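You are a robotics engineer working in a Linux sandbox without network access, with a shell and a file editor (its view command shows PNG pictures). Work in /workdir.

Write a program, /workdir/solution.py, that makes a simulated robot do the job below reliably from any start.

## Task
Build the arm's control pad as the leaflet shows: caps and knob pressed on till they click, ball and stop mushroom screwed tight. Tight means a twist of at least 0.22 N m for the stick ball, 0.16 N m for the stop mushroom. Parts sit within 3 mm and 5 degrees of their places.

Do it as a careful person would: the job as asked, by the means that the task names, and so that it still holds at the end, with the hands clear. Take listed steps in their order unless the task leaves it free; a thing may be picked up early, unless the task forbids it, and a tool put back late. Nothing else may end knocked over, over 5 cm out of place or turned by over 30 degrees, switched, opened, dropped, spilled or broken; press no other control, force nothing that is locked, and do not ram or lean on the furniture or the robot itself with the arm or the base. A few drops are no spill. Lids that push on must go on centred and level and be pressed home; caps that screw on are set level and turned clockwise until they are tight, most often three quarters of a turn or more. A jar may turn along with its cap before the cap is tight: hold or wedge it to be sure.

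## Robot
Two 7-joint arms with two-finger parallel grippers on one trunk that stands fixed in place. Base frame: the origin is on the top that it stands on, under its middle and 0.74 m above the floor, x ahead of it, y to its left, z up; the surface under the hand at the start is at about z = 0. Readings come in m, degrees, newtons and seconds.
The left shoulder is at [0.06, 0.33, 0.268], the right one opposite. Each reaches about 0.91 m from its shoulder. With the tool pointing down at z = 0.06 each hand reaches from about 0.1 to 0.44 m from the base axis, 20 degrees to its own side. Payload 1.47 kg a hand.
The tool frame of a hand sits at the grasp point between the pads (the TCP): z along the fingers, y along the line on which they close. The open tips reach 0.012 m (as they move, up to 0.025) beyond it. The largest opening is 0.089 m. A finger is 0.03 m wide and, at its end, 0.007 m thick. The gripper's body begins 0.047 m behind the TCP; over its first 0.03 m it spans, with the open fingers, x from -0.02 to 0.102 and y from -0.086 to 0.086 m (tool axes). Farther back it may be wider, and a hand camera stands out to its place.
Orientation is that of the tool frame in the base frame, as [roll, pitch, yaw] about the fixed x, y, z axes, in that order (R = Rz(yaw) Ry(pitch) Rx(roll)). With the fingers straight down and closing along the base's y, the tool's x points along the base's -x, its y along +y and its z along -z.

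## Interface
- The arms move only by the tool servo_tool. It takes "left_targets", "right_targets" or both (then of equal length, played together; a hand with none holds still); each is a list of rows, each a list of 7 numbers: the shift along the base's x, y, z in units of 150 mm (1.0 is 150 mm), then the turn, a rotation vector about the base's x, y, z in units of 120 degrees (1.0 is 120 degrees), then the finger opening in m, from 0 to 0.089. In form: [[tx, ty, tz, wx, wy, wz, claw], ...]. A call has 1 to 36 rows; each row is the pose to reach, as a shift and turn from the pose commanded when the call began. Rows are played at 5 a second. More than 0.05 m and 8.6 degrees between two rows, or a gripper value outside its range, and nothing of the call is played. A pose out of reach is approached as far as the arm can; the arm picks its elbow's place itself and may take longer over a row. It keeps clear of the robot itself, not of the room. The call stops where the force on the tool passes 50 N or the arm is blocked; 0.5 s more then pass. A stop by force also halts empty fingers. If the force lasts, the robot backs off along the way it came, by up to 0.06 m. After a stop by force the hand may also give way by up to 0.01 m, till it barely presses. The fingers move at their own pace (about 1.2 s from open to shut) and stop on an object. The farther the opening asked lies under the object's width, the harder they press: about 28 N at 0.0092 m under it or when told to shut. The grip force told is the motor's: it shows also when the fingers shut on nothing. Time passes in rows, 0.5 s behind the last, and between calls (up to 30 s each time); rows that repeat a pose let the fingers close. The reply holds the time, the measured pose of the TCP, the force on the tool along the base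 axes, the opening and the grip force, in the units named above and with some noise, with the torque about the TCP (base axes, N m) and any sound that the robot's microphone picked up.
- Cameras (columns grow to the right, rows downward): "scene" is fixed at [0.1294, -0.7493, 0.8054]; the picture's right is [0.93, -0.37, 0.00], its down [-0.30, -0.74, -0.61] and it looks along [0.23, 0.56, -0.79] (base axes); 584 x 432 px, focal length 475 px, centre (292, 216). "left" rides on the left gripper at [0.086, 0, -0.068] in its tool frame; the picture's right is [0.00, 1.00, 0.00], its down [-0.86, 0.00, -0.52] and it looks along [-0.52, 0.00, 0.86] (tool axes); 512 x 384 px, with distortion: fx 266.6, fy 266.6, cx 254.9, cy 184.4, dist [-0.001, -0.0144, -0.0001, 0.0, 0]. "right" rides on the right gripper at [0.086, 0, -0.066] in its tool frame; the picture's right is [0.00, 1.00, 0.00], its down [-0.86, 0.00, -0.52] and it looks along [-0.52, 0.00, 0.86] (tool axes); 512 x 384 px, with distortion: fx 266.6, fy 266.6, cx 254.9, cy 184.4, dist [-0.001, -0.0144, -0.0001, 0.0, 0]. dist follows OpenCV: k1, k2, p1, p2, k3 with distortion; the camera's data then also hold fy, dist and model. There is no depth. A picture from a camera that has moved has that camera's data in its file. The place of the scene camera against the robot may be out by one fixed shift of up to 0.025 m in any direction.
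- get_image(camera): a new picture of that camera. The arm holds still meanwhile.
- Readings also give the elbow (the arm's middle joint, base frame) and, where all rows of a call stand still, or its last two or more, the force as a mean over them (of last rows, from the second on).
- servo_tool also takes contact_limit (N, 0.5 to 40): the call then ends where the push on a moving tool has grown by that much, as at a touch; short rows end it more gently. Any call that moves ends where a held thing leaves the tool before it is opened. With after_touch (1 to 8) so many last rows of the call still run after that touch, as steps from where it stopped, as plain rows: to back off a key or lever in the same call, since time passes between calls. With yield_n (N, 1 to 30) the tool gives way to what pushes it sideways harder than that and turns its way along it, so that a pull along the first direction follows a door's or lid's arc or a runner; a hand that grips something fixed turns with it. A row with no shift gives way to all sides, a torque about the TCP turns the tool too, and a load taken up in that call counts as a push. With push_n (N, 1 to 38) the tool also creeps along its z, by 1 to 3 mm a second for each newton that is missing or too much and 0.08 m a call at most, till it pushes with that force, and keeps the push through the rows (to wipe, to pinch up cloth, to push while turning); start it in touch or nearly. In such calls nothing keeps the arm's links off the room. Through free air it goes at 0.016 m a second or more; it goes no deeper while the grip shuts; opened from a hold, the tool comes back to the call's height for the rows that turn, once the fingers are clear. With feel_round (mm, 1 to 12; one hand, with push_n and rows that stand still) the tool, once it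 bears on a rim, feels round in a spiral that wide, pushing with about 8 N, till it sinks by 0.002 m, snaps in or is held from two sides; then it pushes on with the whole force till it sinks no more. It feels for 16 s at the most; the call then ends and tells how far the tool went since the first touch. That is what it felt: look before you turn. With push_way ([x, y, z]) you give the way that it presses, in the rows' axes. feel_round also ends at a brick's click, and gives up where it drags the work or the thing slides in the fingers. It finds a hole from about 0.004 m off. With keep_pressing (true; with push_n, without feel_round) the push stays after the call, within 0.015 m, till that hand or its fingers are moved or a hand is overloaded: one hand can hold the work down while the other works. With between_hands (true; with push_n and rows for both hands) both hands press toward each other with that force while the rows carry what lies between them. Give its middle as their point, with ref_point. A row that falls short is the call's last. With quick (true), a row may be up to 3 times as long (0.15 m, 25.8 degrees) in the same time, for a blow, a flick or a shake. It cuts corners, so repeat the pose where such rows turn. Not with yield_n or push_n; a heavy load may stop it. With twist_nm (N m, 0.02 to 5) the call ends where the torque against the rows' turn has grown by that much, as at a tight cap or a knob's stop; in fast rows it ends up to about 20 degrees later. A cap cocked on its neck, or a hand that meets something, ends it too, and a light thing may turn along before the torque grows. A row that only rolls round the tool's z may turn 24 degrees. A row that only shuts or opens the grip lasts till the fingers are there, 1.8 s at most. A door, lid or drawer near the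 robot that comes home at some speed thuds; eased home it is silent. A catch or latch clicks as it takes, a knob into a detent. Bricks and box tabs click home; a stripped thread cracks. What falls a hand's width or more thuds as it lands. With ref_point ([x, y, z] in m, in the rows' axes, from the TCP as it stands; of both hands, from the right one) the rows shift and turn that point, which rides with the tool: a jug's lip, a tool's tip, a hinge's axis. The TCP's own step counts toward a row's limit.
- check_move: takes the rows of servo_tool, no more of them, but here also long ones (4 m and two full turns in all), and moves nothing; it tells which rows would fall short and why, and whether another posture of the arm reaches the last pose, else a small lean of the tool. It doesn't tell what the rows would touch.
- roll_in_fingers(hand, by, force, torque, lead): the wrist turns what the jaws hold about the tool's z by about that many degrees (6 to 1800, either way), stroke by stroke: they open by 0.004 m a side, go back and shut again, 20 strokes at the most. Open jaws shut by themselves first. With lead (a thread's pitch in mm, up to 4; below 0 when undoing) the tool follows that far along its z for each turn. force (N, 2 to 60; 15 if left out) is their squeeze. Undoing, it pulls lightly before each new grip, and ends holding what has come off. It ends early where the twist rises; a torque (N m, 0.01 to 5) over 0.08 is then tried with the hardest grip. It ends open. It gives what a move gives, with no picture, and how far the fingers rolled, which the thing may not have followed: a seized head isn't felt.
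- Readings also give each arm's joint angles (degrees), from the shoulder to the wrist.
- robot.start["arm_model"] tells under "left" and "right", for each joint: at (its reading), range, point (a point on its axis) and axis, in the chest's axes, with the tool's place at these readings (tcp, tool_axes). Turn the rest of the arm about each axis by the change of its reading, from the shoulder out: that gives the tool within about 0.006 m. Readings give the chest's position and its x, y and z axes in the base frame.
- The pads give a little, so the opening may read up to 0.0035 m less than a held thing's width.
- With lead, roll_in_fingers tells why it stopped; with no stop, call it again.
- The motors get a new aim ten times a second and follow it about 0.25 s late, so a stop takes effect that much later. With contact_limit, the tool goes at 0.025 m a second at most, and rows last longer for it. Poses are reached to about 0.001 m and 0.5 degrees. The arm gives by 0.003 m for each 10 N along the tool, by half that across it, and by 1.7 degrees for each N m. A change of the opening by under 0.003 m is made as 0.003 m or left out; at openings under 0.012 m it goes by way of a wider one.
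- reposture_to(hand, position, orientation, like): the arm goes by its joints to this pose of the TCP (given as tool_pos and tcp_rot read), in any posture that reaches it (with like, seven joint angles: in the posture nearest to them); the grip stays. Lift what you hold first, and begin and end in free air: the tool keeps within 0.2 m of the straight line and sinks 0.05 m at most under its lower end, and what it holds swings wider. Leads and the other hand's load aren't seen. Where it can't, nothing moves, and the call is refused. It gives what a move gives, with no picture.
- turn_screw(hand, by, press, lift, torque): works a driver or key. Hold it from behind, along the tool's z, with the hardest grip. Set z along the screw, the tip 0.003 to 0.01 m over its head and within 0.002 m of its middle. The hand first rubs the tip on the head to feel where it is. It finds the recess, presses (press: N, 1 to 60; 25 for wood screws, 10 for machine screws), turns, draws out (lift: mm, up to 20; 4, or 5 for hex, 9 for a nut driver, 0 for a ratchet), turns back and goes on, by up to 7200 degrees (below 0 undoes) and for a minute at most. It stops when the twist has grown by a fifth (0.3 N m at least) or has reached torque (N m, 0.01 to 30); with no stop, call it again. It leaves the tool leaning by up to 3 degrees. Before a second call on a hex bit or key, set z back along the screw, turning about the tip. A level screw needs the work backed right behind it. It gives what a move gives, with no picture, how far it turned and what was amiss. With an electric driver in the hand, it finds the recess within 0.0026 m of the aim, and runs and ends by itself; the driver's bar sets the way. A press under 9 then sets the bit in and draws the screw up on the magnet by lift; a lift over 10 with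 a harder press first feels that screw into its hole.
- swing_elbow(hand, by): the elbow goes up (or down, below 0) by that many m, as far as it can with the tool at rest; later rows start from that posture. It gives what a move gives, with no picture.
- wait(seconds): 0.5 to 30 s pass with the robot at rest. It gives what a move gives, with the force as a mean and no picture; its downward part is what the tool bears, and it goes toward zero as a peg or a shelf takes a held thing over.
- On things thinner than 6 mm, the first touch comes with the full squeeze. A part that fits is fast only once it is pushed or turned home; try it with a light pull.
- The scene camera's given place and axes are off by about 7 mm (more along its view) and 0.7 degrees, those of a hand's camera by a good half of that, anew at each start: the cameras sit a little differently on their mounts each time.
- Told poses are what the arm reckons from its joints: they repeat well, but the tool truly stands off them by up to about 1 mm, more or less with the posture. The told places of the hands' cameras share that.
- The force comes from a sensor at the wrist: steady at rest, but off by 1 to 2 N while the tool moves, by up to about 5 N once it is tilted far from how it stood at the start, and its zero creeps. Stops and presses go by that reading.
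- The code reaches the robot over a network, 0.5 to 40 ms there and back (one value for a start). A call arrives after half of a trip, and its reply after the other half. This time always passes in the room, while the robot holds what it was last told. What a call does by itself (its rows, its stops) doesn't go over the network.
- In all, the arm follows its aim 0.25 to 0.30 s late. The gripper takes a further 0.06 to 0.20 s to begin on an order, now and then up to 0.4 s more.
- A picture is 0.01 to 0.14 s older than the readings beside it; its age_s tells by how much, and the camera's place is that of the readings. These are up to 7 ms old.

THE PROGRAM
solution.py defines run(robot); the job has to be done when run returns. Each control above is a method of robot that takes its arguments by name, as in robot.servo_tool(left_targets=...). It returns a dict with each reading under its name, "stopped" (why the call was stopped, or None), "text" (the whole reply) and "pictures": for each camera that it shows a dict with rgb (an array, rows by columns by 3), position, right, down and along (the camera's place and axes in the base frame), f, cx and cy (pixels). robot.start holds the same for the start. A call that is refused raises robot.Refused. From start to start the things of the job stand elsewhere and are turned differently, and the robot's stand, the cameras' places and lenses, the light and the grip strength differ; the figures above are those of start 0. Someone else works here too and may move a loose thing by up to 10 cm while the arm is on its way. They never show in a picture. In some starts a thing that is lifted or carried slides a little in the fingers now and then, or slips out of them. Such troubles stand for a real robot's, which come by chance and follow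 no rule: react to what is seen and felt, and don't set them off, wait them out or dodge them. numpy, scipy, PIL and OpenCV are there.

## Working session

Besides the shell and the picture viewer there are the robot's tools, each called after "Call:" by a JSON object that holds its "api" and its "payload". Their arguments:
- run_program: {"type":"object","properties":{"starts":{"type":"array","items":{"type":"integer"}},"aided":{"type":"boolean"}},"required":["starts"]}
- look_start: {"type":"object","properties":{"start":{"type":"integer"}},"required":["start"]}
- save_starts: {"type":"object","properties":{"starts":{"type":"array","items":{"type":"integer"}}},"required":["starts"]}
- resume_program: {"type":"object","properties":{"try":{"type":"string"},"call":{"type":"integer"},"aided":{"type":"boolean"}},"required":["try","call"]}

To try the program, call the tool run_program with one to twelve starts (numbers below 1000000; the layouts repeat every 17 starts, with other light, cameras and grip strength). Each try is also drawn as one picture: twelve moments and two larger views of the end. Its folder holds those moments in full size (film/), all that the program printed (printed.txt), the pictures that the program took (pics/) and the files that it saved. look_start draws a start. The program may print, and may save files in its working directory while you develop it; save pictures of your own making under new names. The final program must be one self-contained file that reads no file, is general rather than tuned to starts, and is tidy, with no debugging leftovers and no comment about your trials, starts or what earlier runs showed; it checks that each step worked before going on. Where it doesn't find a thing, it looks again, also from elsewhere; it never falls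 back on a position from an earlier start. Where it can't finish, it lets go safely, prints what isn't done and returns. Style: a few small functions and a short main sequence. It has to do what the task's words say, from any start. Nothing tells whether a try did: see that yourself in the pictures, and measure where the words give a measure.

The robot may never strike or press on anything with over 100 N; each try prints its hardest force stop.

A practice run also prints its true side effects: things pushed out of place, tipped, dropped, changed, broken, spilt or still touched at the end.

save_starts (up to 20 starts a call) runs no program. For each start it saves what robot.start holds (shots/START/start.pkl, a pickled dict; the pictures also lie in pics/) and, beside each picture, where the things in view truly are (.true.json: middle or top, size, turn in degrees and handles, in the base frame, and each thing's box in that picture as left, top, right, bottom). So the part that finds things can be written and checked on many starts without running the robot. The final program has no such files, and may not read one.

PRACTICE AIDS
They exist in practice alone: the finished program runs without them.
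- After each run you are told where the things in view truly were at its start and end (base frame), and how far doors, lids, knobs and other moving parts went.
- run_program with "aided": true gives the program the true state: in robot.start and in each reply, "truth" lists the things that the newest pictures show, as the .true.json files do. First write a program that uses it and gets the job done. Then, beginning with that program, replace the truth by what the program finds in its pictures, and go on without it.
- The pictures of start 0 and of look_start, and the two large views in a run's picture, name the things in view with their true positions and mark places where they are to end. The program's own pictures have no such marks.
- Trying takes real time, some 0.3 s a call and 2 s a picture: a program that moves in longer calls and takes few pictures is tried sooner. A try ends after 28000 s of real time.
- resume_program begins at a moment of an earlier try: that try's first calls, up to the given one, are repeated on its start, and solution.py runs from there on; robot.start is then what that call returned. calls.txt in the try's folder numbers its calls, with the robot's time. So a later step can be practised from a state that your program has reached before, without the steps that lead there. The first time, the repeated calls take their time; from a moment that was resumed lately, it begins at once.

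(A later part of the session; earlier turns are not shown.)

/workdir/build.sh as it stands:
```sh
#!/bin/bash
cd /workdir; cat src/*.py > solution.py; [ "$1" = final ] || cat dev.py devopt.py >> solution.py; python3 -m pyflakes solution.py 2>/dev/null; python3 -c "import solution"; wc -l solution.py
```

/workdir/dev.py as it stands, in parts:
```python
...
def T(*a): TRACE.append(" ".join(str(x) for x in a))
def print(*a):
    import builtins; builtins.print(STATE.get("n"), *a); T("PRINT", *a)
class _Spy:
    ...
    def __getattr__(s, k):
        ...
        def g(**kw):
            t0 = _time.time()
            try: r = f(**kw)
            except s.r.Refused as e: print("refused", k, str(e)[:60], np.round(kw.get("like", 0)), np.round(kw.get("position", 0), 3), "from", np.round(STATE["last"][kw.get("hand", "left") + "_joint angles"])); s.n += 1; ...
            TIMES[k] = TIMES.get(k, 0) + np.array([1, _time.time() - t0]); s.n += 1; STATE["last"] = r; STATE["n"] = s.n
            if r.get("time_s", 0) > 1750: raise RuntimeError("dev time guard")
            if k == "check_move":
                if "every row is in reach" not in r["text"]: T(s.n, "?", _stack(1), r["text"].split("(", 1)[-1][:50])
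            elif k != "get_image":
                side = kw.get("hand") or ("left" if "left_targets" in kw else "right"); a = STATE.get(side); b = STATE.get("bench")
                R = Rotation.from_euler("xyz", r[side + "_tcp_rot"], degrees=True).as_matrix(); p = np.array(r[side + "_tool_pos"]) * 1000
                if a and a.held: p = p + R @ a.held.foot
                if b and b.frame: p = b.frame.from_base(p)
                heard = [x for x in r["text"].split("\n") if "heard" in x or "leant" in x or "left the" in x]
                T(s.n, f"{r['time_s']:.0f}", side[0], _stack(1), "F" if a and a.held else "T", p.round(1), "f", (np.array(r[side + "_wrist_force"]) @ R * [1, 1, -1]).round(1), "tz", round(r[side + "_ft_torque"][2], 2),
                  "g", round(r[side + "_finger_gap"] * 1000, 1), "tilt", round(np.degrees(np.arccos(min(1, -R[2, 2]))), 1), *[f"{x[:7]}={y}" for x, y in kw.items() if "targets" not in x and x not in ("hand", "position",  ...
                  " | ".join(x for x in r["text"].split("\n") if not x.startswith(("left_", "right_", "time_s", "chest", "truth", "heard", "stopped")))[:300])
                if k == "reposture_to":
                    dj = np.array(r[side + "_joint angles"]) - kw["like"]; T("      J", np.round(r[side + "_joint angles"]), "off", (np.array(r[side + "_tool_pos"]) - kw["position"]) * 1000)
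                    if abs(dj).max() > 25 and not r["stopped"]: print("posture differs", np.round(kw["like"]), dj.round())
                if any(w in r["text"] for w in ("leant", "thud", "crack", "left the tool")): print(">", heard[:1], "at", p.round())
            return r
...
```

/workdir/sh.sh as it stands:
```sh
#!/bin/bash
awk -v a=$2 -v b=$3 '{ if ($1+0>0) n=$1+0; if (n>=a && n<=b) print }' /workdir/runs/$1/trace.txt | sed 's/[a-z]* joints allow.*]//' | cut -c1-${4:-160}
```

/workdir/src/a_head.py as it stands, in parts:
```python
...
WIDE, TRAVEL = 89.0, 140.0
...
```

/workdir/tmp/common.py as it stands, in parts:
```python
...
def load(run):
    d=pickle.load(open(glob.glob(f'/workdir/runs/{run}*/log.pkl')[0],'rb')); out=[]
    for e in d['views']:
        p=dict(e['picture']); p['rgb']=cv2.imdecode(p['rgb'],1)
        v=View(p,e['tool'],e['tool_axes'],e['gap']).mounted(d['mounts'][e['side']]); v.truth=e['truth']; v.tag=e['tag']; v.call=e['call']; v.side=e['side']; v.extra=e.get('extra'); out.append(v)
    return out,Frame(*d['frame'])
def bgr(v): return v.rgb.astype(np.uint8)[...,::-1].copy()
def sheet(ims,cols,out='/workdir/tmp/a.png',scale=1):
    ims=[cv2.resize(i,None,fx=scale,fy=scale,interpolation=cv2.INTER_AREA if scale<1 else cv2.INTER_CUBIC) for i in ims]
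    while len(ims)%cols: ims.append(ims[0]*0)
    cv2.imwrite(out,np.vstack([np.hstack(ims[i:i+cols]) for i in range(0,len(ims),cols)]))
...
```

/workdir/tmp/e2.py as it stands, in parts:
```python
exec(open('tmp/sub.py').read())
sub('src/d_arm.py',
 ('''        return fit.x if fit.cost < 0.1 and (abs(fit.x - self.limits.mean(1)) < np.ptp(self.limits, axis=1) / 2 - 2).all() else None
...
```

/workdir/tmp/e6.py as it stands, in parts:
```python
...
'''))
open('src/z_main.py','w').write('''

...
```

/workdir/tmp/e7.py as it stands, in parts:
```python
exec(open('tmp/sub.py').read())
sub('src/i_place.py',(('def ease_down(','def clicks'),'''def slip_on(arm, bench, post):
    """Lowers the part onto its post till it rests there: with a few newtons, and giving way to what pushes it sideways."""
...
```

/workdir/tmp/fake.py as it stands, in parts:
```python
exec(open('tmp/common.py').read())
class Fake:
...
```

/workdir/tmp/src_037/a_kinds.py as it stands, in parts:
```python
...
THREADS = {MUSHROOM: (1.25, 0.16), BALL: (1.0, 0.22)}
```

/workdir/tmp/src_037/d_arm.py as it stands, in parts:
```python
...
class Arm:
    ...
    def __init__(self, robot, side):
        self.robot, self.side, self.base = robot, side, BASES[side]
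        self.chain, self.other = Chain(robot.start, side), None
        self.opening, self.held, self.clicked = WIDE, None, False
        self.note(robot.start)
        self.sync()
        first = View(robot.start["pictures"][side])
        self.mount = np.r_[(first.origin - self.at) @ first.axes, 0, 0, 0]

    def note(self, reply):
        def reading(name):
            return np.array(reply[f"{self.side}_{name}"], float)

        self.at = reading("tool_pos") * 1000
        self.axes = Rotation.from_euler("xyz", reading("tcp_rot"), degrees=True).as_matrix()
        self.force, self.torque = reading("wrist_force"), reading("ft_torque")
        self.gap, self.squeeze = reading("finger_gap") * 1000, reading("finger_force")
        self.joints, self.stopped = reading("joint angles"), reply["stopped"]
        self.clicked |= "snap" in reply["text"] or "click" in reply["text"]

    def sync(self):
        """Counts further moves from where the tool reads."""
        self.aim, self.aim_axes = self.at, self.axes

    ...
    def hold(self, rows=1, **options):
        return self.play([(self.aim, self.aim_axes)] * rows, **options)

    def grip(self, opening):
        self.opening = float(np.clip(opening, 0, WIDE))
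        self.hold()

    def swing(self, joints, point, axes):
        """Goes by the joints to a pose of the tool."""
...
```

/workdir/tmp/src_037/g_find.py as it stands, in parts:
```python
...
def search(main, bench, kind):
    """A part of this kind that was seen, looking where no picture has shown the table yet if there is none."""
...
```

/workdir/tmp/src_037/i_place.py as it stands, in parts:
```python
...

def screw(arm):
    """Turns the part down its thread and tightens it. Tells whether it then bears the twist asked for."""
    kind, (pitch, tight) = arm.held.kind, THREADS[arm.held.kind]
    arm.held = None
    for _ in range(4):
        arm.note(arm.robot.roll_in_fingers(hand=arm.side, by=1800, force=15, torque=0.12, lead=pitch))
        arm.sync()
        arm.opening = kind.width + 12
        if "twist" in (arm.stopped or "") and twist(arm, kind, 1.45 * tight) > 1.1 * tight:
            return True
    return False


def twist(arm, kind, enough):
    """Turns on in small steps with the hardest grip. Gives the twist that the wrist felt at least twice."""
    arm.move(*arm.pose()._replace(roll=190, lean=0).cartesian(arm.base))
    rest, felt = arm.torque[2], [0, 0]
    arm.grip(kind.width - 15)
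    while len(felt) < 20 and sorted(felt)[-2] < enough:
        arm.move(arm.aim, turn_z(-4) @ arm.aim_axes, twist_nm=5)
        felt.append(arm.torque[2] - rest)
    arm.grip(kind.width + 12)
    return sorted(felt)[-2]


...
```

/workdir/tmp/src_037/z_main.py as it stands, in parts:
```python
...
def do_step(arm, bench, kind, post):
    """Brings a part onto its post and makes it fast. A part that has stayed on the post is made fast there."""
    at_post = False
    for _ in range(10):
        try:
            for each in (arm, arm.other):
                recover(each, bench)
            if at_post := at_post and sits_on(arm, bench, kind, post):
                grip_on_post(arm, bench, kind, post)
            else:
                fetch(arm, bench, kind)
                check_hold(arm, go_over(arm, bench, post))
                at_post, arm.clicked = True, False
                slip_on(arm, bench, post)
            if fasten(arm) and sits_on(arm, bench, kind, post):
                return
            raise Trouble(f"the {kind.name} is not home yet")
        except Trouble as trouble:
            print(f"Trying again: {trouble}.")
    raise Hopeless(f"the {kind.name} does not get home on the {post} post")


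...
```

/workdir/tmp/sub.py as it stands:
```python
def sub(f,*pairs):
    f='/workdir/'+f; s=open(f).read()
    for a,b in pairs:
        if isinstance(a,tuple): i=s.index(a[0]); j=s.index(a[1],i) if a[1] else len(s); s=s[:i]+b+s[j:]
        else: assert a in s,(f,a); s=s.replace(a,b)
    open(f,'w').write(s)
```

```bash
cd /workdir; for r in runs/037*; do echo "$r: $(grep -v "cpu\|is built" $r/printed.txt | sed 's/Trying again: //' | head -8 | tr '\n' ';' | cut -c1-420)"; done; awk '/STEP mushroom/,/STEP dust/' runs/037_start207/trace.txt | sed 's/[a-z]* joints allow.*]//' | grep -v " J \[" | cut -c1-190 | tail -n +12 | head -70
```

```text
runs/037_start204: 78 the ring is not where it was seen.;124 something is in the way beside the ring.;
runs/037_start205: 140 the ring is not where it was seen.;144 the ring is not where it was seen.;
runs/037_start206: 226 the amber cap has moved in the fingers.;
runs/037_start207: 213 the purple cap has moved in the fingers.;438 !! fasten failed ('mushroom', 'STOP');438 the mushroom is not home yet.;
runs/037_start208: 
runs/037_start212: 154 the fingers did not get down beside the ring.;159 the ring is out of reach.;254 something is in the way beside the ring.;259 the ring is out of reach.;294 something is in the way beside the ring.;299 the ring is out of reach.;334 something is in the way beside the ring.;339 the ring is out of reach.;
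runs/037_start214: 134 the ring is not where it was seen.;161 the ring is not where it was seen.;165 the ring is not where it was seen.;
runs/037_start215: 
runs/037_start216: 
runs/037_start218: 27 the ring is not where it was seen.;
runs/037_start219: 92 the ring has moved in the fingers.;373 the collar has moved in the fingers.;
runs/037_start220: 295 the ring is out of reach.;429 the ring is out of reach.;554 the ring is out of reach.;679 the ring is out of reach.;804 the ring is out of reach.;929 the ring is out of reach.;1021 .rows(rows), **options));              ~~~~~~~~~~~~~~~~~~~~~^^^^^^^^^^^^^^^^^^^^^^^^^^^^^^;
410 583 r fetch/set_down F [-253.9    1.6   36.3] f [-0.5 -0.6 -0.4] tz 0.04 g 39.2 tilt 19.9  
411 585 r fetch/set_down F [-253.8    1.3    6.3] f [-0.3 -0.4 -0.4] tz 0.03 g 39.2 tilt 20.0 contact=5  
412 588 r fetch/set_down F [-254.4    1.6   -0.2] f [-0.6 -0.7  0.4] tz 0.03 g 39.2 tilt 20.0 contact=2.5 row 10 (): touch by as much as was asked; the commanded pose now lies  
413 589 r set_down/let_go/grip T [-262.8    2.7   34.7] f [-0.5 -0.6 -0.2] tz 0.04 g 56.2 tilt 20.0  
414 590 r fetch/set_down/lift T [-300.6    7.6  140.1] f [-0.3 -0.5 -0.1] tz 0.03 g 56.2 tilt 19.9  
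415 592 r take_any/hover/grip T [-300.6    7.6  139.8] f [-0.3 -0.6 -0.1] tz 0.04 g 62.5 tilt 20.0  
416 594 r fetch/take_any/hover T [-254.8    1.8  139.9] f [-0.7 -0.5  0. ] tz 0.0 g 62.5 tilt 0.3  head pan, tilt: [-26.1, 59.6]
417 LOOK 77 take_any/take/seen_again
418 595 r fetch/take_any/take T [-253.4    1.3   72.4] f [-0.4 -0.3  0.1] tz -0.01 g 62.5 tilt 0.3  
419 LOOK 78 take_any/take/seen_again
420 599 r fetch/take_any/take T [-254.1    1.3   36.8] f [-0.6 -0.3  0.2] tz 0.0 g 62.5 tilt 0.3 contact=5  
421 600 r take_any/take/grip T [-254.2    1.4   36.8] f [-0.7 -0.4 -0. ] tz 0.0 g 39.2 tilt 0.3  
422 602 r take_any/take/lift F [-254.3    1.2  103.4] f [-0.5 -0.3 -0.2] tz -0.01 g 39.2 tilt 0.1  
423 603 r go_over F [-66.4  67.  105.6] f [-0.4 -0.6 -0.2] tz 0.0 g 39.2 tilt 0.1  head pan, tilt: [-26.1, 59.6]
424 605 r go_over F [112.4  34.3 102.9] f [ 0.3 -0.7 -0.3] tz -0.01 g 39.2 tilt 0.1  head pan, tilt: [-26.1, 59.6]
425 LOOK 79 go_over
   FIT check_hold mushroom shift(tool) [-0.05  0.09 -0.  ] in tool [-0.21  0.09 36.8 ] tilt 0.0 share 0.9
426 610 r  F [111.5  35.4  69.5] f [ 0.1 -0.8 -0.3] tz -0.01 g 39.2 tilt 0.1  
427 611 r  F [111.6  35.7  63.6] f [ 0.2 -0.4 -0.1] tz -0.01 g 39.2 tilt 0.1  
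428 612 r  F [112.6  35.   61.5] f [-0.1 -0.7 -0.2] tz -0.01 g 39.2 tilt 0.2  
429 613 r  F [112.5  35.   60.4] f [ 0.2 -0.6 -0.2] tz 0.0 g 39.2 tilt 0.1  
430 614 r  F [112.1  34.3  58.4] f [-0.1 -0.4 -0. ] tz -0.01 g 39.2 tilt 0.1  
431 615 r  F [111.9  34.5  57.2] f [-0.  -0.5 -0.3] tz -0.01 g 39.2 tilt 0.1  
432 616 r  F [112.2  34.4  55.8] f [ 0.  -0.1 -0.5] tz -0.01 g 39.2 tilt 0.1  
433 617 r  F [112.7  34.2  53.1] f [-2.1 -0.7 -1.8] tz -0.03 g 39.2 tilt 0.3  
434 686 r fasten/screw T [112.4  33.4  93.2] f [0.4 0.1 0.1] tz -0.02 g 58.5 tilt 0.6 by=1800 force=15 torque=0.12 lead=1.25  head pan, tilt: [-26.1, 59.6] | fingers rolled: 1200.0 | strokes
435 715 r fasten/screw T [110.7  34.8 101.1] f [-0.6  0.4  0.5] tz -0.01 g 0.0 tilt 1.3 by=1800 force=15 torque=0.12 lead=1.25 the grip shut on nothing head pan, tilt: [-26.1, 59.6] | finger
436 717 r fasten/screw T [110.7  34.8 101.1] f [-0.8  0.2  0.2] tz -0.01 g 0.0 tilt 1.3 by=1800 force=15 torque=0.12 lead=1.25 the jaws are shut, and hold nothing head pan, tilt: [-26.1, 59.
437 719 r fasten/screw T [110.7  34.8 101.1] f [-0.6  0.4  0.4] tz -0.01 g 0.0 tilt 1.3 by=1800 force=15 torque=0.12 lead=1.25 the jaws are shut, and hold nothing head pan, tilt: [-26.1, 59.
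438 720 r fasten/lift T [110.2  35.6 140.5] f [-0.5  0.1  0.2] tz -0.02 g 51.4 tilt 1.4  
   RESULT fasten False
PRINT !! fasten failed ('mushroom', 'STOP')
PRINT Trying again: the mushroom is not home yet.
439 723 r sits_on/go_over T [111.7  34.7 140.3] f [ 0.3 -0.7  0.2] tz -0.01 g 51.4 tilt 0.0  head pan, tilt: [-26.1, 59.6]
440 LOOK 80 sits_on/go_over
   FIT sits_on mushroom shift(tool) [-0.2  -1.11  0.  ] in tool [-0.52 -0.82 90.8 ] tilt 0.0 share 0.97
   RESULT sits_on True
441 728 r grip_on_post/grip T [111.7  34.6 140.3] f [ 0.2 -0.2  0.4] tz -0.01 g 51.4 tilt 0.0  
442 732 r grip_on_post T [111.4  35.1  89.1] f [-0.1 -0.6  0.4] tz -0.02 g 48.8 tilt 0.1 contact=5  
443 733 r grip_on_post/grip T [111.6  34.3  89. ] f [ 0.3 -2.6  1. ] tz -0.02 g 38.9 tilt 0.1  
444 747 r fasten/screw T [112.   33.8  88.5] f [-0.3  0.3  0. ] tz -0.02 g 57.7 tilt 0.0 by=1800 force=15 torque=0.12 lead=1.25 the twist at the wrist rose to the torque asked for head pan, 
445 749 r fasten/screw/twist T [112.   33.8  88.5] f [-0.5 -0.1 -0. ] tz -0.01 g 51.4 tilt 0.0  
446 750 r screw/twist/grip T [112.1  33.8  88.6] f [-0.4  0.4  0.4] tz -0.02 g 40.0 tilt 0.0  
447 751 r fasten/screw/twist T [112.1  33.8  88.5] f [-0.5  0.3  0.1] tz 0.22 g 40.0 tilt 0.0 twist_n=5  
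448 752 r fasten/screw/twist T [112.1  33.8  88.5] f [-0.7  0.2 -0.1] tz 0.26 g 40.0 tilt 0.0 twist_n=5  
449 752 r fasten/screw/twist T [112.   33.8  88.5] f [-0.5  0.1  0.1] tz 0.3 g 40.0 tilt 0.0 twist_n=5  
450 754 r screw/twist/grip T [112.   33.8  88.5] f [-0.5 -0.1  0.2] tz 0.0 g 51.4 tilt 0.0  
451 755 r fasten/lift T [111.6  33.1 140.3] f [-0.5  0.  -0.1] tz -0.02 g 51.4 tilt 0.1  
   RESULT fasten True
452 758 r sits_on/go_over T [111.4  34.8 140.4] f [ 0.2 -0.7  0.2] tz -0.01 g 51.4 tilt 0.1  head pan, tilt: [-26.1, 59.6]
453 LOOK 81 sits_on/go_over
   FIT sits_on mushroom shift(tool) [-0.03 -0.66 -0.  ] in tool [-0.66 -0.64 90.9 ] tilt 0.0 share 0.9
   RESULT sits_on True
==== STEP dust disc MOVE [ 356.76 -299.79  -90.4 ]
```

```bash
cd /workdir; for r in runs/037* runs/036*; do grep -B1 "fasten/screw T" $r/trace.txt | grep -v '^--' | sed 's/by=1800 force=15 torque=0.12//; s/head pan[^|]*|//; s/the twist at the wrist rose to the torque asked for/TW/; s/fasten.screw//; s/| strokes.*//' | cut -c1-140 | sed "s/^/${r: -3} /"; done; grep "^434\|^435" runs/037_start207/trace.txt | cut -c100-600
```

```text
204 394 553 r  F [112.6  35.3  53.8] f [-1.6 -1.3 -0.2] tz 0.02 g 40.0 tilt 0.1  right joints allow a turn about the tool's z of: [310.0, -90.0]
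204 395 627 r  T [111.7  35.3  88.3] f [ 0.4 -0.2  0.1] tz 0.01 g 59.5 tilt 1.1  lead=1.25 TW fingers rolled: 1063.0 
204 469 731 r  F [-84.2 -23.7  72.4] f [ 0.9 -0.5 -1.2] tz 0.02 g 33.5 tilt 0.1  right joints allow a turn about the tool's z of: [50.0, -350.0]
204 470 793 r  T [-84.5 -23.8 101.2] f [-0.3 -0.3  0.3] tz 0.01 g 49.1 tilt 0.6  lead=1.0  fingers rolled: 930.0 
204 471 818 r  T [-84.6 -23.4 101. ] f [ 0.  -0.5  0.2] tz 0.02 g 49.7 tilt 0.7  lead=1.0 TW fingers rolled: 144.0 
205 440 619 l  F [112.6  33.5  52.9] f [ 0.4 -2.  -0.8] tz -0.01 g 38.6 tilt 0.3  left joints allow a turn about the tool's z of: [310.0, -90.0]
205 441 695 l  T [111.5  32.9  86.4] f [-0.8 -0.1 -0.5] tz 0.0 g 58.1 tilt 0.7  lead=1.25 TW fingers rolled: 1062.0 
205 538 829 l  F [-84.3 -23.4  72.3] f [1.5 3.4 0.9] tz 0.01 g 34.3 tilt 0.1  left joints allow a turn about the tool's z of: [50.0, -340.0]
205 539 892 l  T [-84.5 -23.2 102.4] f [ 0.6  0.9 -0.2] tz -0.01 g 51.1 tilt 0.8  lead=1.0  fingers rolled: 930.0 
205 540 918 l  T [-84.9 -23.2 101.7] f [-0.5  0.8 -0.3] tz -0.02 g 51.1 tilt 0.8  lead=1.0 TW fingers rolled: 138.0 
206 364 517 r  F [112.4  34.4  52.8] f [-1.7 -0.7 -1.6] tz -0.03 g 39.5 tilt 0.1  right joints allow a turn about the tool's z of: [280.0, -80.0
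206 365 591 r  T [111.8  34.5  85.4] f [-0.3 -0.2 -0.1] tz -0.01 g 58.0 tilt 0.4  lead=1.25 TW fingers rolled: 1057.0 
206 467 746 r  F [-84.2 -23.3  72.2] f [-0.2  2.4 -0.2] tz 0.01 g 33.6 tilt 0.1  right joints allow a turn about the tool's z of: [60.0, -340.0]
206 468 809 r  T [-85.1 -22.7 100.1] f [ 0.3  0.1 -0.7] tz 0.0 g 50.4 tilt 0.6  lead=1.0  fingers rolled: 940.0 
206 469 834 r  T [-85.4 -23.   99.8] f [-0.1  0.3 -0.6] tz -0.01 g 49.6 tilt 0.9  lead=1.0 TW fingers rolled: 144.0 
207 433 617 r  F [112.7  34.2  53.1] f [-2.1 -0.7 -1.8] tz -0.03 g 39.2 tilt 0.3  right joints allow a turn about the tool's z of: [320.0, -70.0
207 434 686 r  T [112.4  33.4  93.2] f [0.4 0.1 0.1] tz -0.02 g 58.5 tilt 0.6  lead=1.25   fingers rolled: 1200.0 
207 435 715 r  T [110.7  34.8 101.1] f [-0.6  0.4  0.5] tz -0.01 g 0.0 tilt 1.3  lead=1.25 the grip shut on nothing  fingers rolled: 40.0 
207 436 717 r  T [110.7  34.8 101.1] f [-0.8  0.2  0.2] tz -0.01 g 0.0 tilt 1.3  lead=1.25 the jaws are shut, and hold nothing  fingers rolled: 
207 437 719 r  T [110.7  34.8 101.1] f [-0.6  0.4  0.4] tz -0.01 g 0.0 tilt 1.3  lead=1.25 the jaws are shut, and hold nothing  fingers rolled: 
207 443 733 r grip_on_post/grip T [111.6  34.3  89. ] f [ 0.3 -2.6  1. ] tz -0.02 g 38.9 tilt 0.1  right joints allow a turn about the tool's z 
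207 444 747 r  T [112.   33.8  88.5] f [-0.3  0.3  0. ] tz -0.02 g 57.7 tilt 0.0  lead=1.25 TW  fingers rolled: 83.0 
207 522 854 r  F [-84.3 -23.3  72.7] f [1.7 2.5 3.5] tz -0.01 g 34.4 tilt 0.2  right joints allow a turn about the tool's z of: [110.0, -330.0] 
207 523 919 r  T [-84.6 -23.7 101.8] f [0.9 0.2 0.5] tz -0.02 g 50.7 tilt 0.9  lead=1.0   fingers rolled: 990.0 
207 524 943 r  T [-84.4 -23.2 101.4] f [-0.4  1.3  0.4] tz -0.01 g 50.3 tilt 0.9  lead=1.0 TW  fingers rolled: 84.0 
208 365 504 r  F [112.8  34.2  53.9] f [ 0.3  0.4 -0.7] tz 0.02 g 39.1 tilt 0.1  right joints allow a turn about the tool's z of: [300.0, -100.0
208 366 578 r  T [112.   34.   86.9] f [ 0.3 -0.3 -0.4] tz -0.01 g 57.8 tilt 0.5  lead=1.25 TW fingers rolled: 1052.0 
208 440 685 r  F [-84.2 -23.3  72.1] f [ 0.2  0.2 -2.2] tz 0.01 g 33.1 tilt 0.1  right joints allow a turn about the tool's z of: [40.0, -350.0]
208 441 748 r  T [-84.6 -23.1 101.6] f [-0.4 -0.5 -0.3] tz 0.0 g 50.2 tilt 0.7  lead=1.0  fingers rolled: 920.0 
208 442 774 r  T [-84.5 -23.2 100.6] f [ 0.4 -0.2 -0.4] tz 0.0 g 49.0 tilt 0.4  lead=1.0 TW fingers rolled: 139.0 
214 456 649 r  F [113.   33.4  53.2] f [-1.6  0.3 -1.9] tz -0.01 g 39.9 tilt 0.1  right joints allow a turn about the tool's z of: [310.0, -90.0
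214 457 723 r  T [111.9  33.5  86.1] f [ 0.1 -0.4  0. ] tz 0.01 g 58.7 tilt 0.7  lead=1.25 TW  fingers rolled: 1062.0 
214 530 828 r  F [-84.8 -22.9  73.4] f [-0.2 -0.2 -0.1] tz 0.02 g 34.3 tilt 0.2  right joints allow a turn about the tool's z of: [50.0, -350.0]
214 531 891 r  T [-84.6 -23.2 101.5] f [-0.6 -0.1 -0.2] tz 0.02 g 51.2 tilt 0.8  lead=1.0   fingers rolled: 930.0 
214 532 916 r  T [-85.1 -22.8 100.9] f [-0.3 -0.5  0.1] tz 0.01 g 50.8 tilt 0.9  lead=1.0 TW  fingers rolled: 144.0 
215 471 673 r  F [112.2  34.5  53.1] f [-0.2 -0.6  1.2] tz -0.01 g 40.0 tilt 0.1  right joints allow a turn about the tool's z of: [310.0, -130.
215 472 746 r  T [111.3  34.4  86. ] f [ 0.7 -0.5  0.3] tz -0.01 g 58.5 tilt 1.0  lead=1.25 TW fingers rolled: 1062.0 
215 551 856 r  F [-84.6 -23.   73.3] f [-0.1 -0.8 -0.1] tz -0.01 g 34.3 tilt 0.1  right joints allow a turn about the tool's z of: [50.0, -350.0
215 552 918 r  T [-84.7 -23.1 103.5] f [-0.9 -0.9  0.2] tz 0.0 g 50.7 tilt 0.8  lead=1.0  fingers rolled: 930.0 
215 553 943 r  T [-84.8 -23.2 103.4] f [-0.1 -1.4 -0. ] tz 0.0 g 50.7 tilt 0.6  lead=1.0 TW fingers rolled: 170.0 
216 414 570 l  F [112.4  34.2  52.9] f [-0.5 -1.6  0. ] tz 0.01 g 40.0 tilt 0.1  left joints allow a turn about the tool's z of: [280.0, -80.0]
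216 415 645 l  T [111.4  33.6  85.4] f [-0.7 -0.2 -0.1] tz 0.01 g 58.5 tilt 0.6  lead=1.25 TW fingers rolled: 1059.0 
216 487 746 l  F [-84.6 -23.6  72.2] f [-1.2  1.9 -1.9] tz 0.02 g 34.5 tilt 0.2  left joints allow a turn about the tool's z of: [60.0, -340.0]
216 488 808 l  T [-84.9 -23.3 101.7] f [-0.1  0.9 -0.1] tz 0.01 g 50.8 tilt 0.2  lead=1.0  fingers rolled: 940.0 
216 489 834 l  T [-85.4 -23.1 101.2] f [-0.8  0.1  0.2] tz 0.01 g 50.8 tilt 0.4  lead=1.0 TW fingers rolled: 144.0 
218 393 552 l  F [112.   35.   53.3] f [-0.1 -1.4  3.3] tz 0.01 g 39.7 tilt 0.1  left joints allow a turn about the tool's z of: [270.0, -70.0]
218 394 626 l  T [111.5  35.4  86.1] f [ 0.2 -0.2  0.2] tz 0.0 g 58.3 tilt 0.6  lead=1.25 TW fingers rolled: 1048.0 
218 486 760 l  F [-84.8 -22.9  72.2] f [-0.2 -0.4  0.4] tz -0.01 g 34.3 tilt 0.1  left joints allow a turn about the tool's z of: [70.0, -290.0]
218 487 823 l  T [-85.4 -22.6 102.5] f [-0.4 -0.2  0.1] tz -0.02 g 50.8 tilt 0.2  lead=1.0  fingers rolled: 950.0 
218 488 848 l  T [-85.3 -23.1 102.3] f [ 0.3 -0.6  0.4] tz -0.02 g 50.8 tilt 0.1  lead=1.0 TW fingers rolled: 133.0 
219 420 616 r  F [113.1  34.6  53.2] f [-1.3 -0.2 -1. ] tz -0.01 g 38.9 tilt 0.0  right joints allow a turn about the tool's z of: [270.0, -90.0
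219 421 690 r  T [112.3  35.   84.9] f [-0.8 -0.9 -0.1] tz 0.01 g 57.6 tilt 0.3  lead=1.25 TW  fingers rolled: 1047.0 
219 510 823 r  F [-84.5 -23.3  72.8] f [ 0.8  0.8 -0.9] tz 0.01 g 34.4 tilt 0.0  right joints allow a turn about the tool's z of: [50.0, -350.0]
219 511 886 r  T [-84.5 -23.1 101. ] f [-0.2  1.  -0.2] tz 0.01 g 50.8 tilt 0.5  lead=1.0   fingers rolled: 930.0 
219 512 911 r  T [-84.6 -22.9 100.6] f [-1.  -0.1 -0.1] tz 0.01 g 50.8 tilt 0.4  lead=1.0 TW  fingers rolled: 142.0 
115 422 588 l ease_down F [112.2  34.5  53.9] f [-0.6  0.5 -0.3] tz -0.01 g 39.4 tilt 0.0  left joints allow a turn about the tool's z of: [320.
115 423 657 l  T [112.2  34.   84.6] f [-0.1  0.2  0.1] tz -0.02 g 58.1 tilt 0.3  lead=1.25  fingers rolled: 1200.0 
115 424 682 l  T [112.9  33.6  84.6] f [-0.3 -0.3  0.1] tz -0.01 g 58.1 tilt 0.7  lead=1.25 TW fingers rolled: 85.0 
115 512 814 l ease_down F [-85.1 -23.3  72.8] f [-0.6 -0.3  0. ] tz -0.01 g 34.3 tilt 0.1  left joints allow a turn about the tool's z of: [100.
115 513 878 l  T [-84.7 -23.  101.9] f [-0.2 -0.2  0.1] tz -0.01 g 50.7 tilt 0.9  lead=1.0  fingers rolled: 980.0 
115 514 904 l  T [-84.9 -23.  101. ] f [ 0.1 -0.3  0.3] tz -0.01 g 50.7 tilt 0.8  lead=1.0 TW fingers rolled: 133.0 
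rt6 399 554 l ease_down F [112.5  34.8  53.8] f [-1.   0.  -0.3] tz 0.0 g 39.2 tilt 0.1  left joints allow a turn about the tool's z of: [270.0,
rt6 400 628 l  T [112.1  35.   84.3] f [-0.6  0.4 -0. ] tz -0.01 g 58.3 tilt 0.6  lead=1.25 TW fingers rolled: 1072.0 
rt6 519 800 l ease_down F [-84.7 -22.9  72.1] f [1.3 2.5 2.8] tz -0.01 g 34.3 tilt 0.2  left joints allow a turn about the tool's z of: [60.0, -
rt6 520 863 l  T [-85.  -22.8 102.3] f [ 0.2  0.7 -0. ] tz -0.01 g 51.3 tilt 0.7  lead=1.0  fingers rolled: 940.0 
rt6 521 888 l  T [-84.7 -23.2 101.3] f [-0.9  0.3 -0.2] tz -0.01 g 51.3 tilt 0.6  lead=1.0 TW fingers rolled: 132.0 
=15 torque=0.12 lead=1.25  head pan, tilt: [-26.1, 59.6] | fingers rolled: 1200.0 | strokes: 7
ce=15 torque=0.12 lead=1.25 the grip shut on nothing head pan, tilt: [-26.1, 59.6] | fingers rolled: 40.0 | strokes: 1
```

```bash
cd /workdir; for r in 206 207 219; do grep -B3 "moved in the fingers" runs/037_start$r/trace.txt | grep "FIT" | cut -c1-150; done; for r in 204 205 214 218; do echo $r; grep -B4 "not where it was seen" runs/037_start$r/trace.txt | grep "LOOK\|hover T" | cut -c1-70; done; grep -h "FIT check_hold" runs/037*/trace.txt | python3 -c "
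import sys,re,collections
D=collections.defaultdict(list)
for l in sys.stdin:
    m=re.search(r'check_hold (.*) shift\(tool\) \[(.*?)\].*share (.*)',l); s=[float(x) for x in m[2].split()]; D[m[1]].append((round((s[0]**2+s[1]**2)**.5,1),float(m[3])))
for k,v in D.items(): print(k,'shift',sorted(a for a,b in v)[-4:],'share',sorted(b for a,b in v)[:4])
"
```

```text
   FIT check_hold amber cap shift(tool) [3.35 0.43 0.01] in tool [ 3.78  0.43 34.2 ] tilt 0.0 share 0.97
   FIT check_hold purple cap shift(tool) [2.23 0.13 0.  ] in tool [ 2.56  0.13 34.2 ] tilt 0.0 share 1.0
   FIT check_hold ring shift(tool) [-4.54 -0.01 -0.01] in tool [-4.82 -0.01 26.79] tilt 0.0 share 0.36
   FIT check_hold collar shift(tool) [-0.12  0.02 -0.  ] in tool [-0.41  0.02 26.  ] tilt 0.0 share 0.83
204
76 LOOK 17 take_any/take/seen_again
78 LOOK 18 take_any/take/seen_again
205
138 LOOK 29 take_any/take/seen_again
140 LOOK 30 take_any/take/seen_again
143 207 l fetch/take_any/hover T [-193.5    5.8  139.3] f [-0.1 -0.6 -
144 LOOK 31 take_any/take/seen_again
214
133 195 l fetch/take_any/hover T [  50.5 -190.4  140.4] f [-0.  -0.3 -
134 LOOK 31 take_any/take/seen_again
159 LOOK 37 take_any/take/seen_again
161 LOOK 38 take_any/take/seen_again
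164 242 r fetch/take_any/hover T [273.7 199.8 140.3] f [0.5 0.  0.1] t
165 LOOK 39 take_any/take/seen_again
218
25 LOOK 9 take_any/take/seen_again
27 LOOK 10 take_any/take/seen_again
ring shift [0.6, 0.7, 0.7, 4.5] share [0.36, 0.67, 0.73, 0.77]
white cap shift [0.3, 0.3, 0.5, 0.5] share [0.74, 0.79, 0.8, 0.85]
purple cap shift [0.5, 0.5, 0.6, 2.2] share [0.92, 0.95, 0.95, 0.97]
green cap shift [0.3, 0.5, 0.5, 0.6] share [0.82, 0.83, 0.84, 0.84]
amber cap shift [0.3, 0.4, 0.5, 3.4] share [0.9, 0.95, 0.97, 0.97]
blue cap shift [0.2, 0.2, 0.3, 0.6] share [1.0, 1.0, 1.0, 1.0]
knob shift [0.5, 0.6, 0.7, 0.7] share [1.0, 1.0, 1.0, 1.0]
collar shift [0.4, 0.4, 0.5, 0.5] share [0.75, 0.79, 0.8, 0.8]
mushroom shift [0.5, 0.6, 0.6, 0.8] share [0.85, 0.85, 0.85, 0.87]
dust disc shift [0.6, 0.6, 0.6, 0.7] share [0.95, 1.0, 1.0, 1.0]
sleeve shift [1.4, 1.4, 1.5, 1.5] share [0.39, 0.42, 0.43, 0.49]
ball shift [0.3, 0.5, 0.6, 0.8] share [0.95, 0.97, 1.0, 1.0]
```

```bash
cd /workdir; export OMP_NUM_THREADS=1; cat > tmp/t34.py <<'E'
exec(open('tmp/common.py').read())
ims=[]
for s in sys.argv[1:]:
    r,ii=s.split(':'); V,f=load(r)
    for i in map(int,ii.split(',')):
        a=bgr(V[i]); cv2.putText(a,f'{r[-3:]} {i} {V[i].tag.split("/")[-1]}',(4,20),0,.7,(0,255,255),2); ims.append(a)
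sheet(ims,4 if len(ims)>9 else 3,scale=0.65 if len(ims)>9 else 0.8)
E
python3 tmp/t34.py 037_start204:17,18 037_start218:9,10 037_start205:29,30,31 037_start214:31,37,38,39
```

```text
(no output)
```

View /workdir/tmp/a.png

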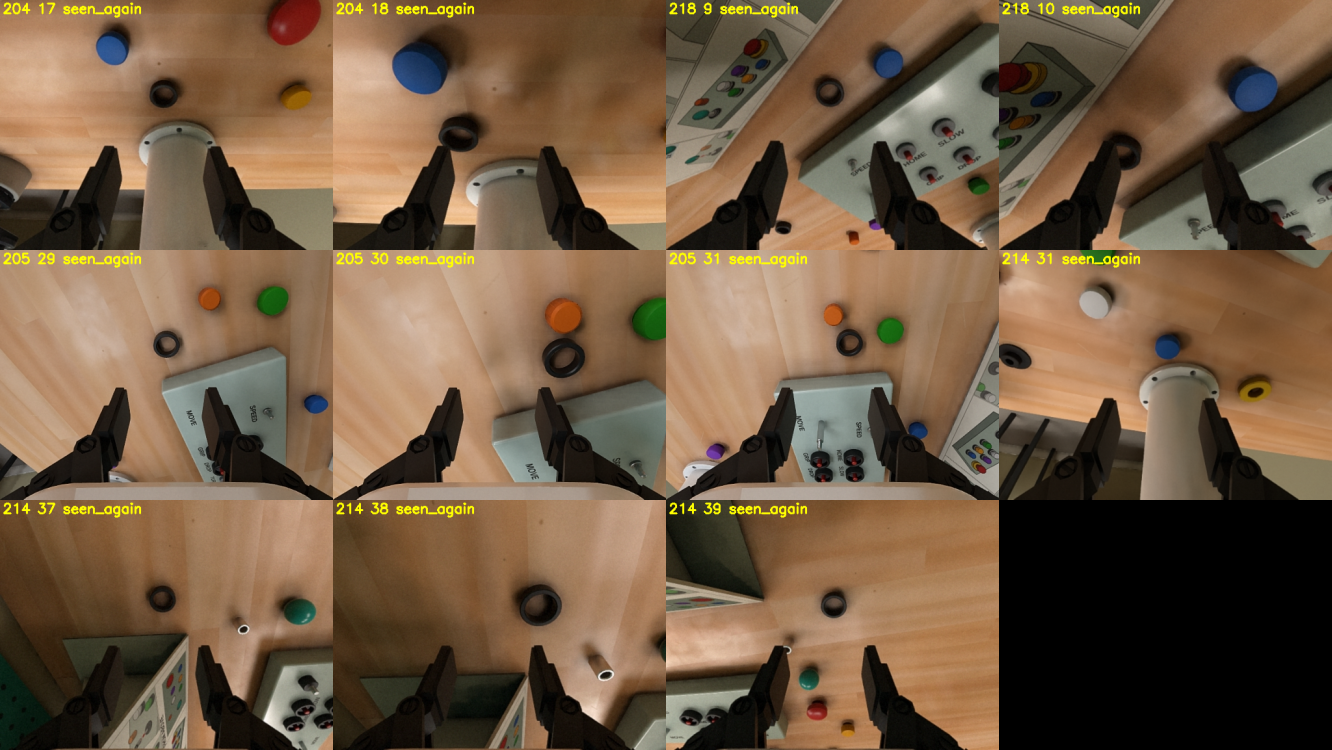

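```bash
cd /workdir; export OMP_NUM_THREADS=1; cat > tmp/e1.py <<'E'
exec(open('tmp/sub.py').read())
sub('src/i_place.py',
(('def screw(arm','def twist'),'''def screw(arm):
    """Turns the part down its thread and tightens it. Tells whether it went a good way and bears the twist asked for."""
    kind, (pitch, tight) = arm.held.kind, THREADS[arm.held.kind]
    arm.held, arm.opening, height = None, kind.width + 12, arm.at[2]
    for _ in range(4):
        arm.note(arm.robot.roll_in_fingers(hand=arm.side, by=1800, force=15, torque=0.12, lead=pitch))
        arm.sync()
        if arm.at[2] > height + 2 or arm.gap < kind.width:
            break
        if "twist" in (arm.stopped or "") and twist(arm, kind, 1.45 * tight) > 1.1 * tight:
            return arm.rolled > 540
    return False


'''))
sub('src/d_arm.py',
("self.opening, self.held, self.clicked = WIDE, None, False","self.opening, self.held, self.clicked, self.rolled = WIDE, None, False, 0"),
('''"click" in reply["text"]
''','''"click" in reply["text"]
        self.rolled += reply.get("fingers rolled", 0)
'''),
('''        self.opening = float(np.clip(opening, 0, WIDE))
        self.hold()
''','''        self.opening = float(np.clip(opening, 0, WIDE))
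        if abs(self.gap - self.opening) > 1:
            self.hold()
'''))
sub('src/z_main.py',("at_post, arm.clicked = True, False","at_post, arm.clicked, arm.rolled = True, False, 0"))
sub('dev.py',('''            if r.get("time_s", 0) > 1750''','''            if k == "roll_in_fingers": T("KEYS", {x: y for x, y in r.items() if "roll" in x})
            if r.get("time_s", 0) > 1750'''))
E
python3 tmp/e1.py; ./build.sh; python3 - <<'E'
import pickle
s=pickle.load(open('/workdir/shots/0/start.pkl','rb')); print([k for k in s])
E
for n in 229 237 241 249 248 255 242 243 244 245 251 252; do echo -n "$n:$((n%17)) "; done
```

```text
1305 solution.py
['stopped', 'text', 'time_s', 'left_tool_pos', 'left_tcp_rot', 'left_wrist_force', 'left_ft_torque', 'left_finger_gap', 'left_finger_force', 'left_joint angles', 'left_elbow', 'right_tool_pos', 'right_tcp_rot', 'right_wrist_force', 'right_ft_torque', 'right_finger_gap', 'right_finger_force', 'right_joint angles', 'right_elbow', 'chest position', 'chest axes', 'pictures', 'arm_model']
229:8 237:16 241:3 249:11 248:10 255:0 242:4 243:5 244:6 245:7 251:13 252:14 
```

```bash
cd /workdir; grep -rn "fingers rolled" --include=*.py . | grep -v "^./solution\|^./src" | head -3 | cut -c1-200; grep -rh "rolled" runs/0[012]*/printed.txt | head -3 | cut -c1-300
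```

```text
./tmp/e1.py:22:        self.rolled += reply.get("fingers rolled", 0)
    > fingers rolled: 360.0
    > fingers rolled: 360.0
    > fingers rolled: 251.0
```

```bash
cd /workdir; cat > devopt.py <<'E'
def run(robot):
    r = robot.roll_in_fingers(hand="right", by=60, force=15, torque=0.12, lead=1.0)
    print({k: v for k, v in r.items() if not k.startswith(("left", "right", "text", "chest"))})
E
./build.sh; : > devopt.py
```

```text
1308 solution.py
```

Call:
{"api": "run_program", "payload": {"starts": [0], "aided": true}}

```text
start 0: the program ran to its end; ended at 3 s after 1 calls; force stops 0; side effects: none; picture: runs/038_start0/film.png
truly, at the start (base frame, m): pad console middle [0.352, -0.195, 0.04], turned -87.0 degrees; button ring middle [0.253, -0.518, 0.006], turned 93.0 degrees; button ring middle [0.171, -0.308, 0.006], turned -104.0 degrees; button ring middle [0.5, -0.157, 0.006], turned 84.0 degrees; button ring middle [0.479, -0.086, 0.006], turned -145.0 degrees; dust disc middle [0.507, 0.049, 0.006], turned 91.0 degrees; stick sleeve middle [0.211, -0.049, 0.011], turned 83.0 degrees; stop collar middle [0.427, -0.411, 0.006], turned -138.0 degrees; button cap middle [0.233, 0.052, 0.01], turned 47.0 degrees; button cap middle [0.17, -0.468, 0.01], turned -93.0 degrees; button cap middle [0.227, -0.259, 0.01], turned -99.0 degrees; button cap middle [0.485, -0.309, 0.01], turned 145.0 degrees; button cap middle [0.311, 0.167, 0.01], turned -78.0 degrees; stick ball middle [0.456, -0.498, 0.016], turned -130.0 degrees; stop mushroom middle [0.254, -0.422, 0.014], turned -144.0 degrees; speed knob middle [0.469, -0.012, 0.01], turned -110.0 degrees
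truly, at the end (base frame, m): pad console middle [0.352, -0.195, 0.04], turned -87.0 degrees; button ring middle [0.253, -0.518, 0.006], turned 93.0 degrees; button ring middle [0.171, -0.308, 0.006], turned -104.0 degrees; button ring middle [0.5, -0.157, 0.006], turned 84.0 degrees; button ring middle [0.479, -0.086, 0.006], turned -145.0 degrees; dust disc middle [0.507, 0.049, 0.006], turned 91.0 degrees; stick sleeve middle [0.211, -0.049, 0.011], turned 83.0 degrees; stop collar middle [0.427, -0.411, 0.006], turned -138.0 degrees; button cap middle [0.233, 0.052, 0.01], turned 47.0 degrees; button cap middle [0.17, -0.468, 0.01], turned -93.0 degrees; button cap middle [0.227, -0.259, 0.01], turned -99.0 degrees; button cap middle [0.485, -0.309, 0.01], turned 145.0 degrees; button cap middle [0.311, 0.167, 0.01], turned -78.0 degrees; stick ball middle [0.456, -0.498, 0.016], turned -130.0 degrees; stop mushroom middle [0.254, -0.422, 0.014], turned -144.0 degrees; speed knob middle [0.469, -0.012, 0.01], turned -110.0 degrees
None {'stopped': 'the jaws are shut, and hold nothing', 'time_s': 3.3, 'fingers rolled': 0.0, 'strokes': 0, 'truth': [{'name': 'pad console', 'centre': [0.352, -0.195, 0.04], 'size': [0.29, 0.16, 0.08], 'yaw': -87.0, 'tilt': 0, 'foot_top_z': [0.0, 0.08]}, {'name': 'button ring', 'centre': [0.253, -0.518, 0.006], 'size': [0.034, 0.034, 0.012], 'yaw': 93.0, 'tilt': 0, 'foot_top_z': [0.0, 0.012]}, {'name': 'button ring', 'centre': [0.171, -0.308, 0.006], 'size': [0.034, 0.034, 0.012], 'yaw': -104.0, 'tilt': 0, 'foot_top_z': [0.0, 0.012]}, {'name': 'button ring', 'centre': [0.5, -0.157, 0.006], 'size': [0.034, 0.034, 0.012], 'yaw': 84.0, 'tilt': 0, 'foot_top_z': [0.0, 0.012]}, {'name': 'button ring', 'centre': [0.479, -0.086, 0.006], 'size':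 [0.034, 0.034, 0.012], 'yaw': -145.0, 'tilt': 0, 'foot_top_z': [0.0, 0.012]}, {'name': 'dust disc', 'centre': [0.507, 0.049, 0.006], 'size': [0.042, 0.042, 0.012], 'yaw': 91.0, 'tilt': 0, 'foot_top_z': [0.0, 0.012]}, {'name': 'stick sleeve', 'centre': [0.211, -0.049, 0.011], 'size': [0.016, 0.015, 0.022], 'yaw': 83.0, 'tilt': 0, 'foot_top_z': [0.0, 0.022]}, {'name': 'stop collar', 'centre': [0.427, -0.411, 0.006], 'size': [0.048, 0.048, 0.012], 'yaw': -138.0, 'tilt': 0, 'foot_top_z': [0.0, 0.013]}, {'name': 'button cap', 'centre': [0.233, 0.052, 0.01], 'size': [0.03, 0.03, 0.02], 'yaw': 47.0, 'tilt': 0, 'foot_top_z': [0.0, 0.02]}, {'name': 'button cap', 'centre': [0.17, -0.468, 0.01], 'size': [0.03, 0.03, 0.02], 'yaw': -93.0, 'tilt': 0, 'foot_top_z': [0.0, 0.02]}, {'name': 'button cap', 'centre': [0.227, -0.259, 0.01], 'size': [0.03, 0.03, 0.02], 'yaw': -99.0, 'tilt': 0, 'foot_top_z': [0.0, 0.02]}, {'name': 'button cap', 'centre': [0.485, -0.309, 0.01], 'size': [0.03, 0.03, 0.02], 'yaw': 145.0, 'tilt': 0, 'foot_top_z': [0.0, 0.02]}, {'name': 'button cap', 'centre': [0.311, 0.167, 0.01], 'size': [0.03, 0.03, 0.02], 'yaw': -78.0, 'tilt': 0, 'foot_top_z': [0.0, 0.02]}, {'name': 'stick ball', 'centre': [0.456, -0.498, 0.016], 'size': [0.035, 0.035, 0.032], 'yaw': -130.0, 'tilt': 0, 'foot_top_z': [0.0, 0.032]}, {'name': 'stop mushroom', 'centre': [0.254, -0.422, 0.014], 'size': [0.04, 0.04, 0.027], 'yaw': -144.0, 'tilt': 0, 'foot_top_z': [0.0, 0.027]}, {'name': 'speed knob', 'centre': [0.469, -0.012, 0.01], 'size': [0.022, 0.022, 0.02], 'yaw': -110.0, 'tilt': 0, 'foot_top_z': [0.0, 0.02]}], 'pictures': {}}
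```

```bash
cd /workdir; ./build.sh
```

```text
1305 solution.py
```

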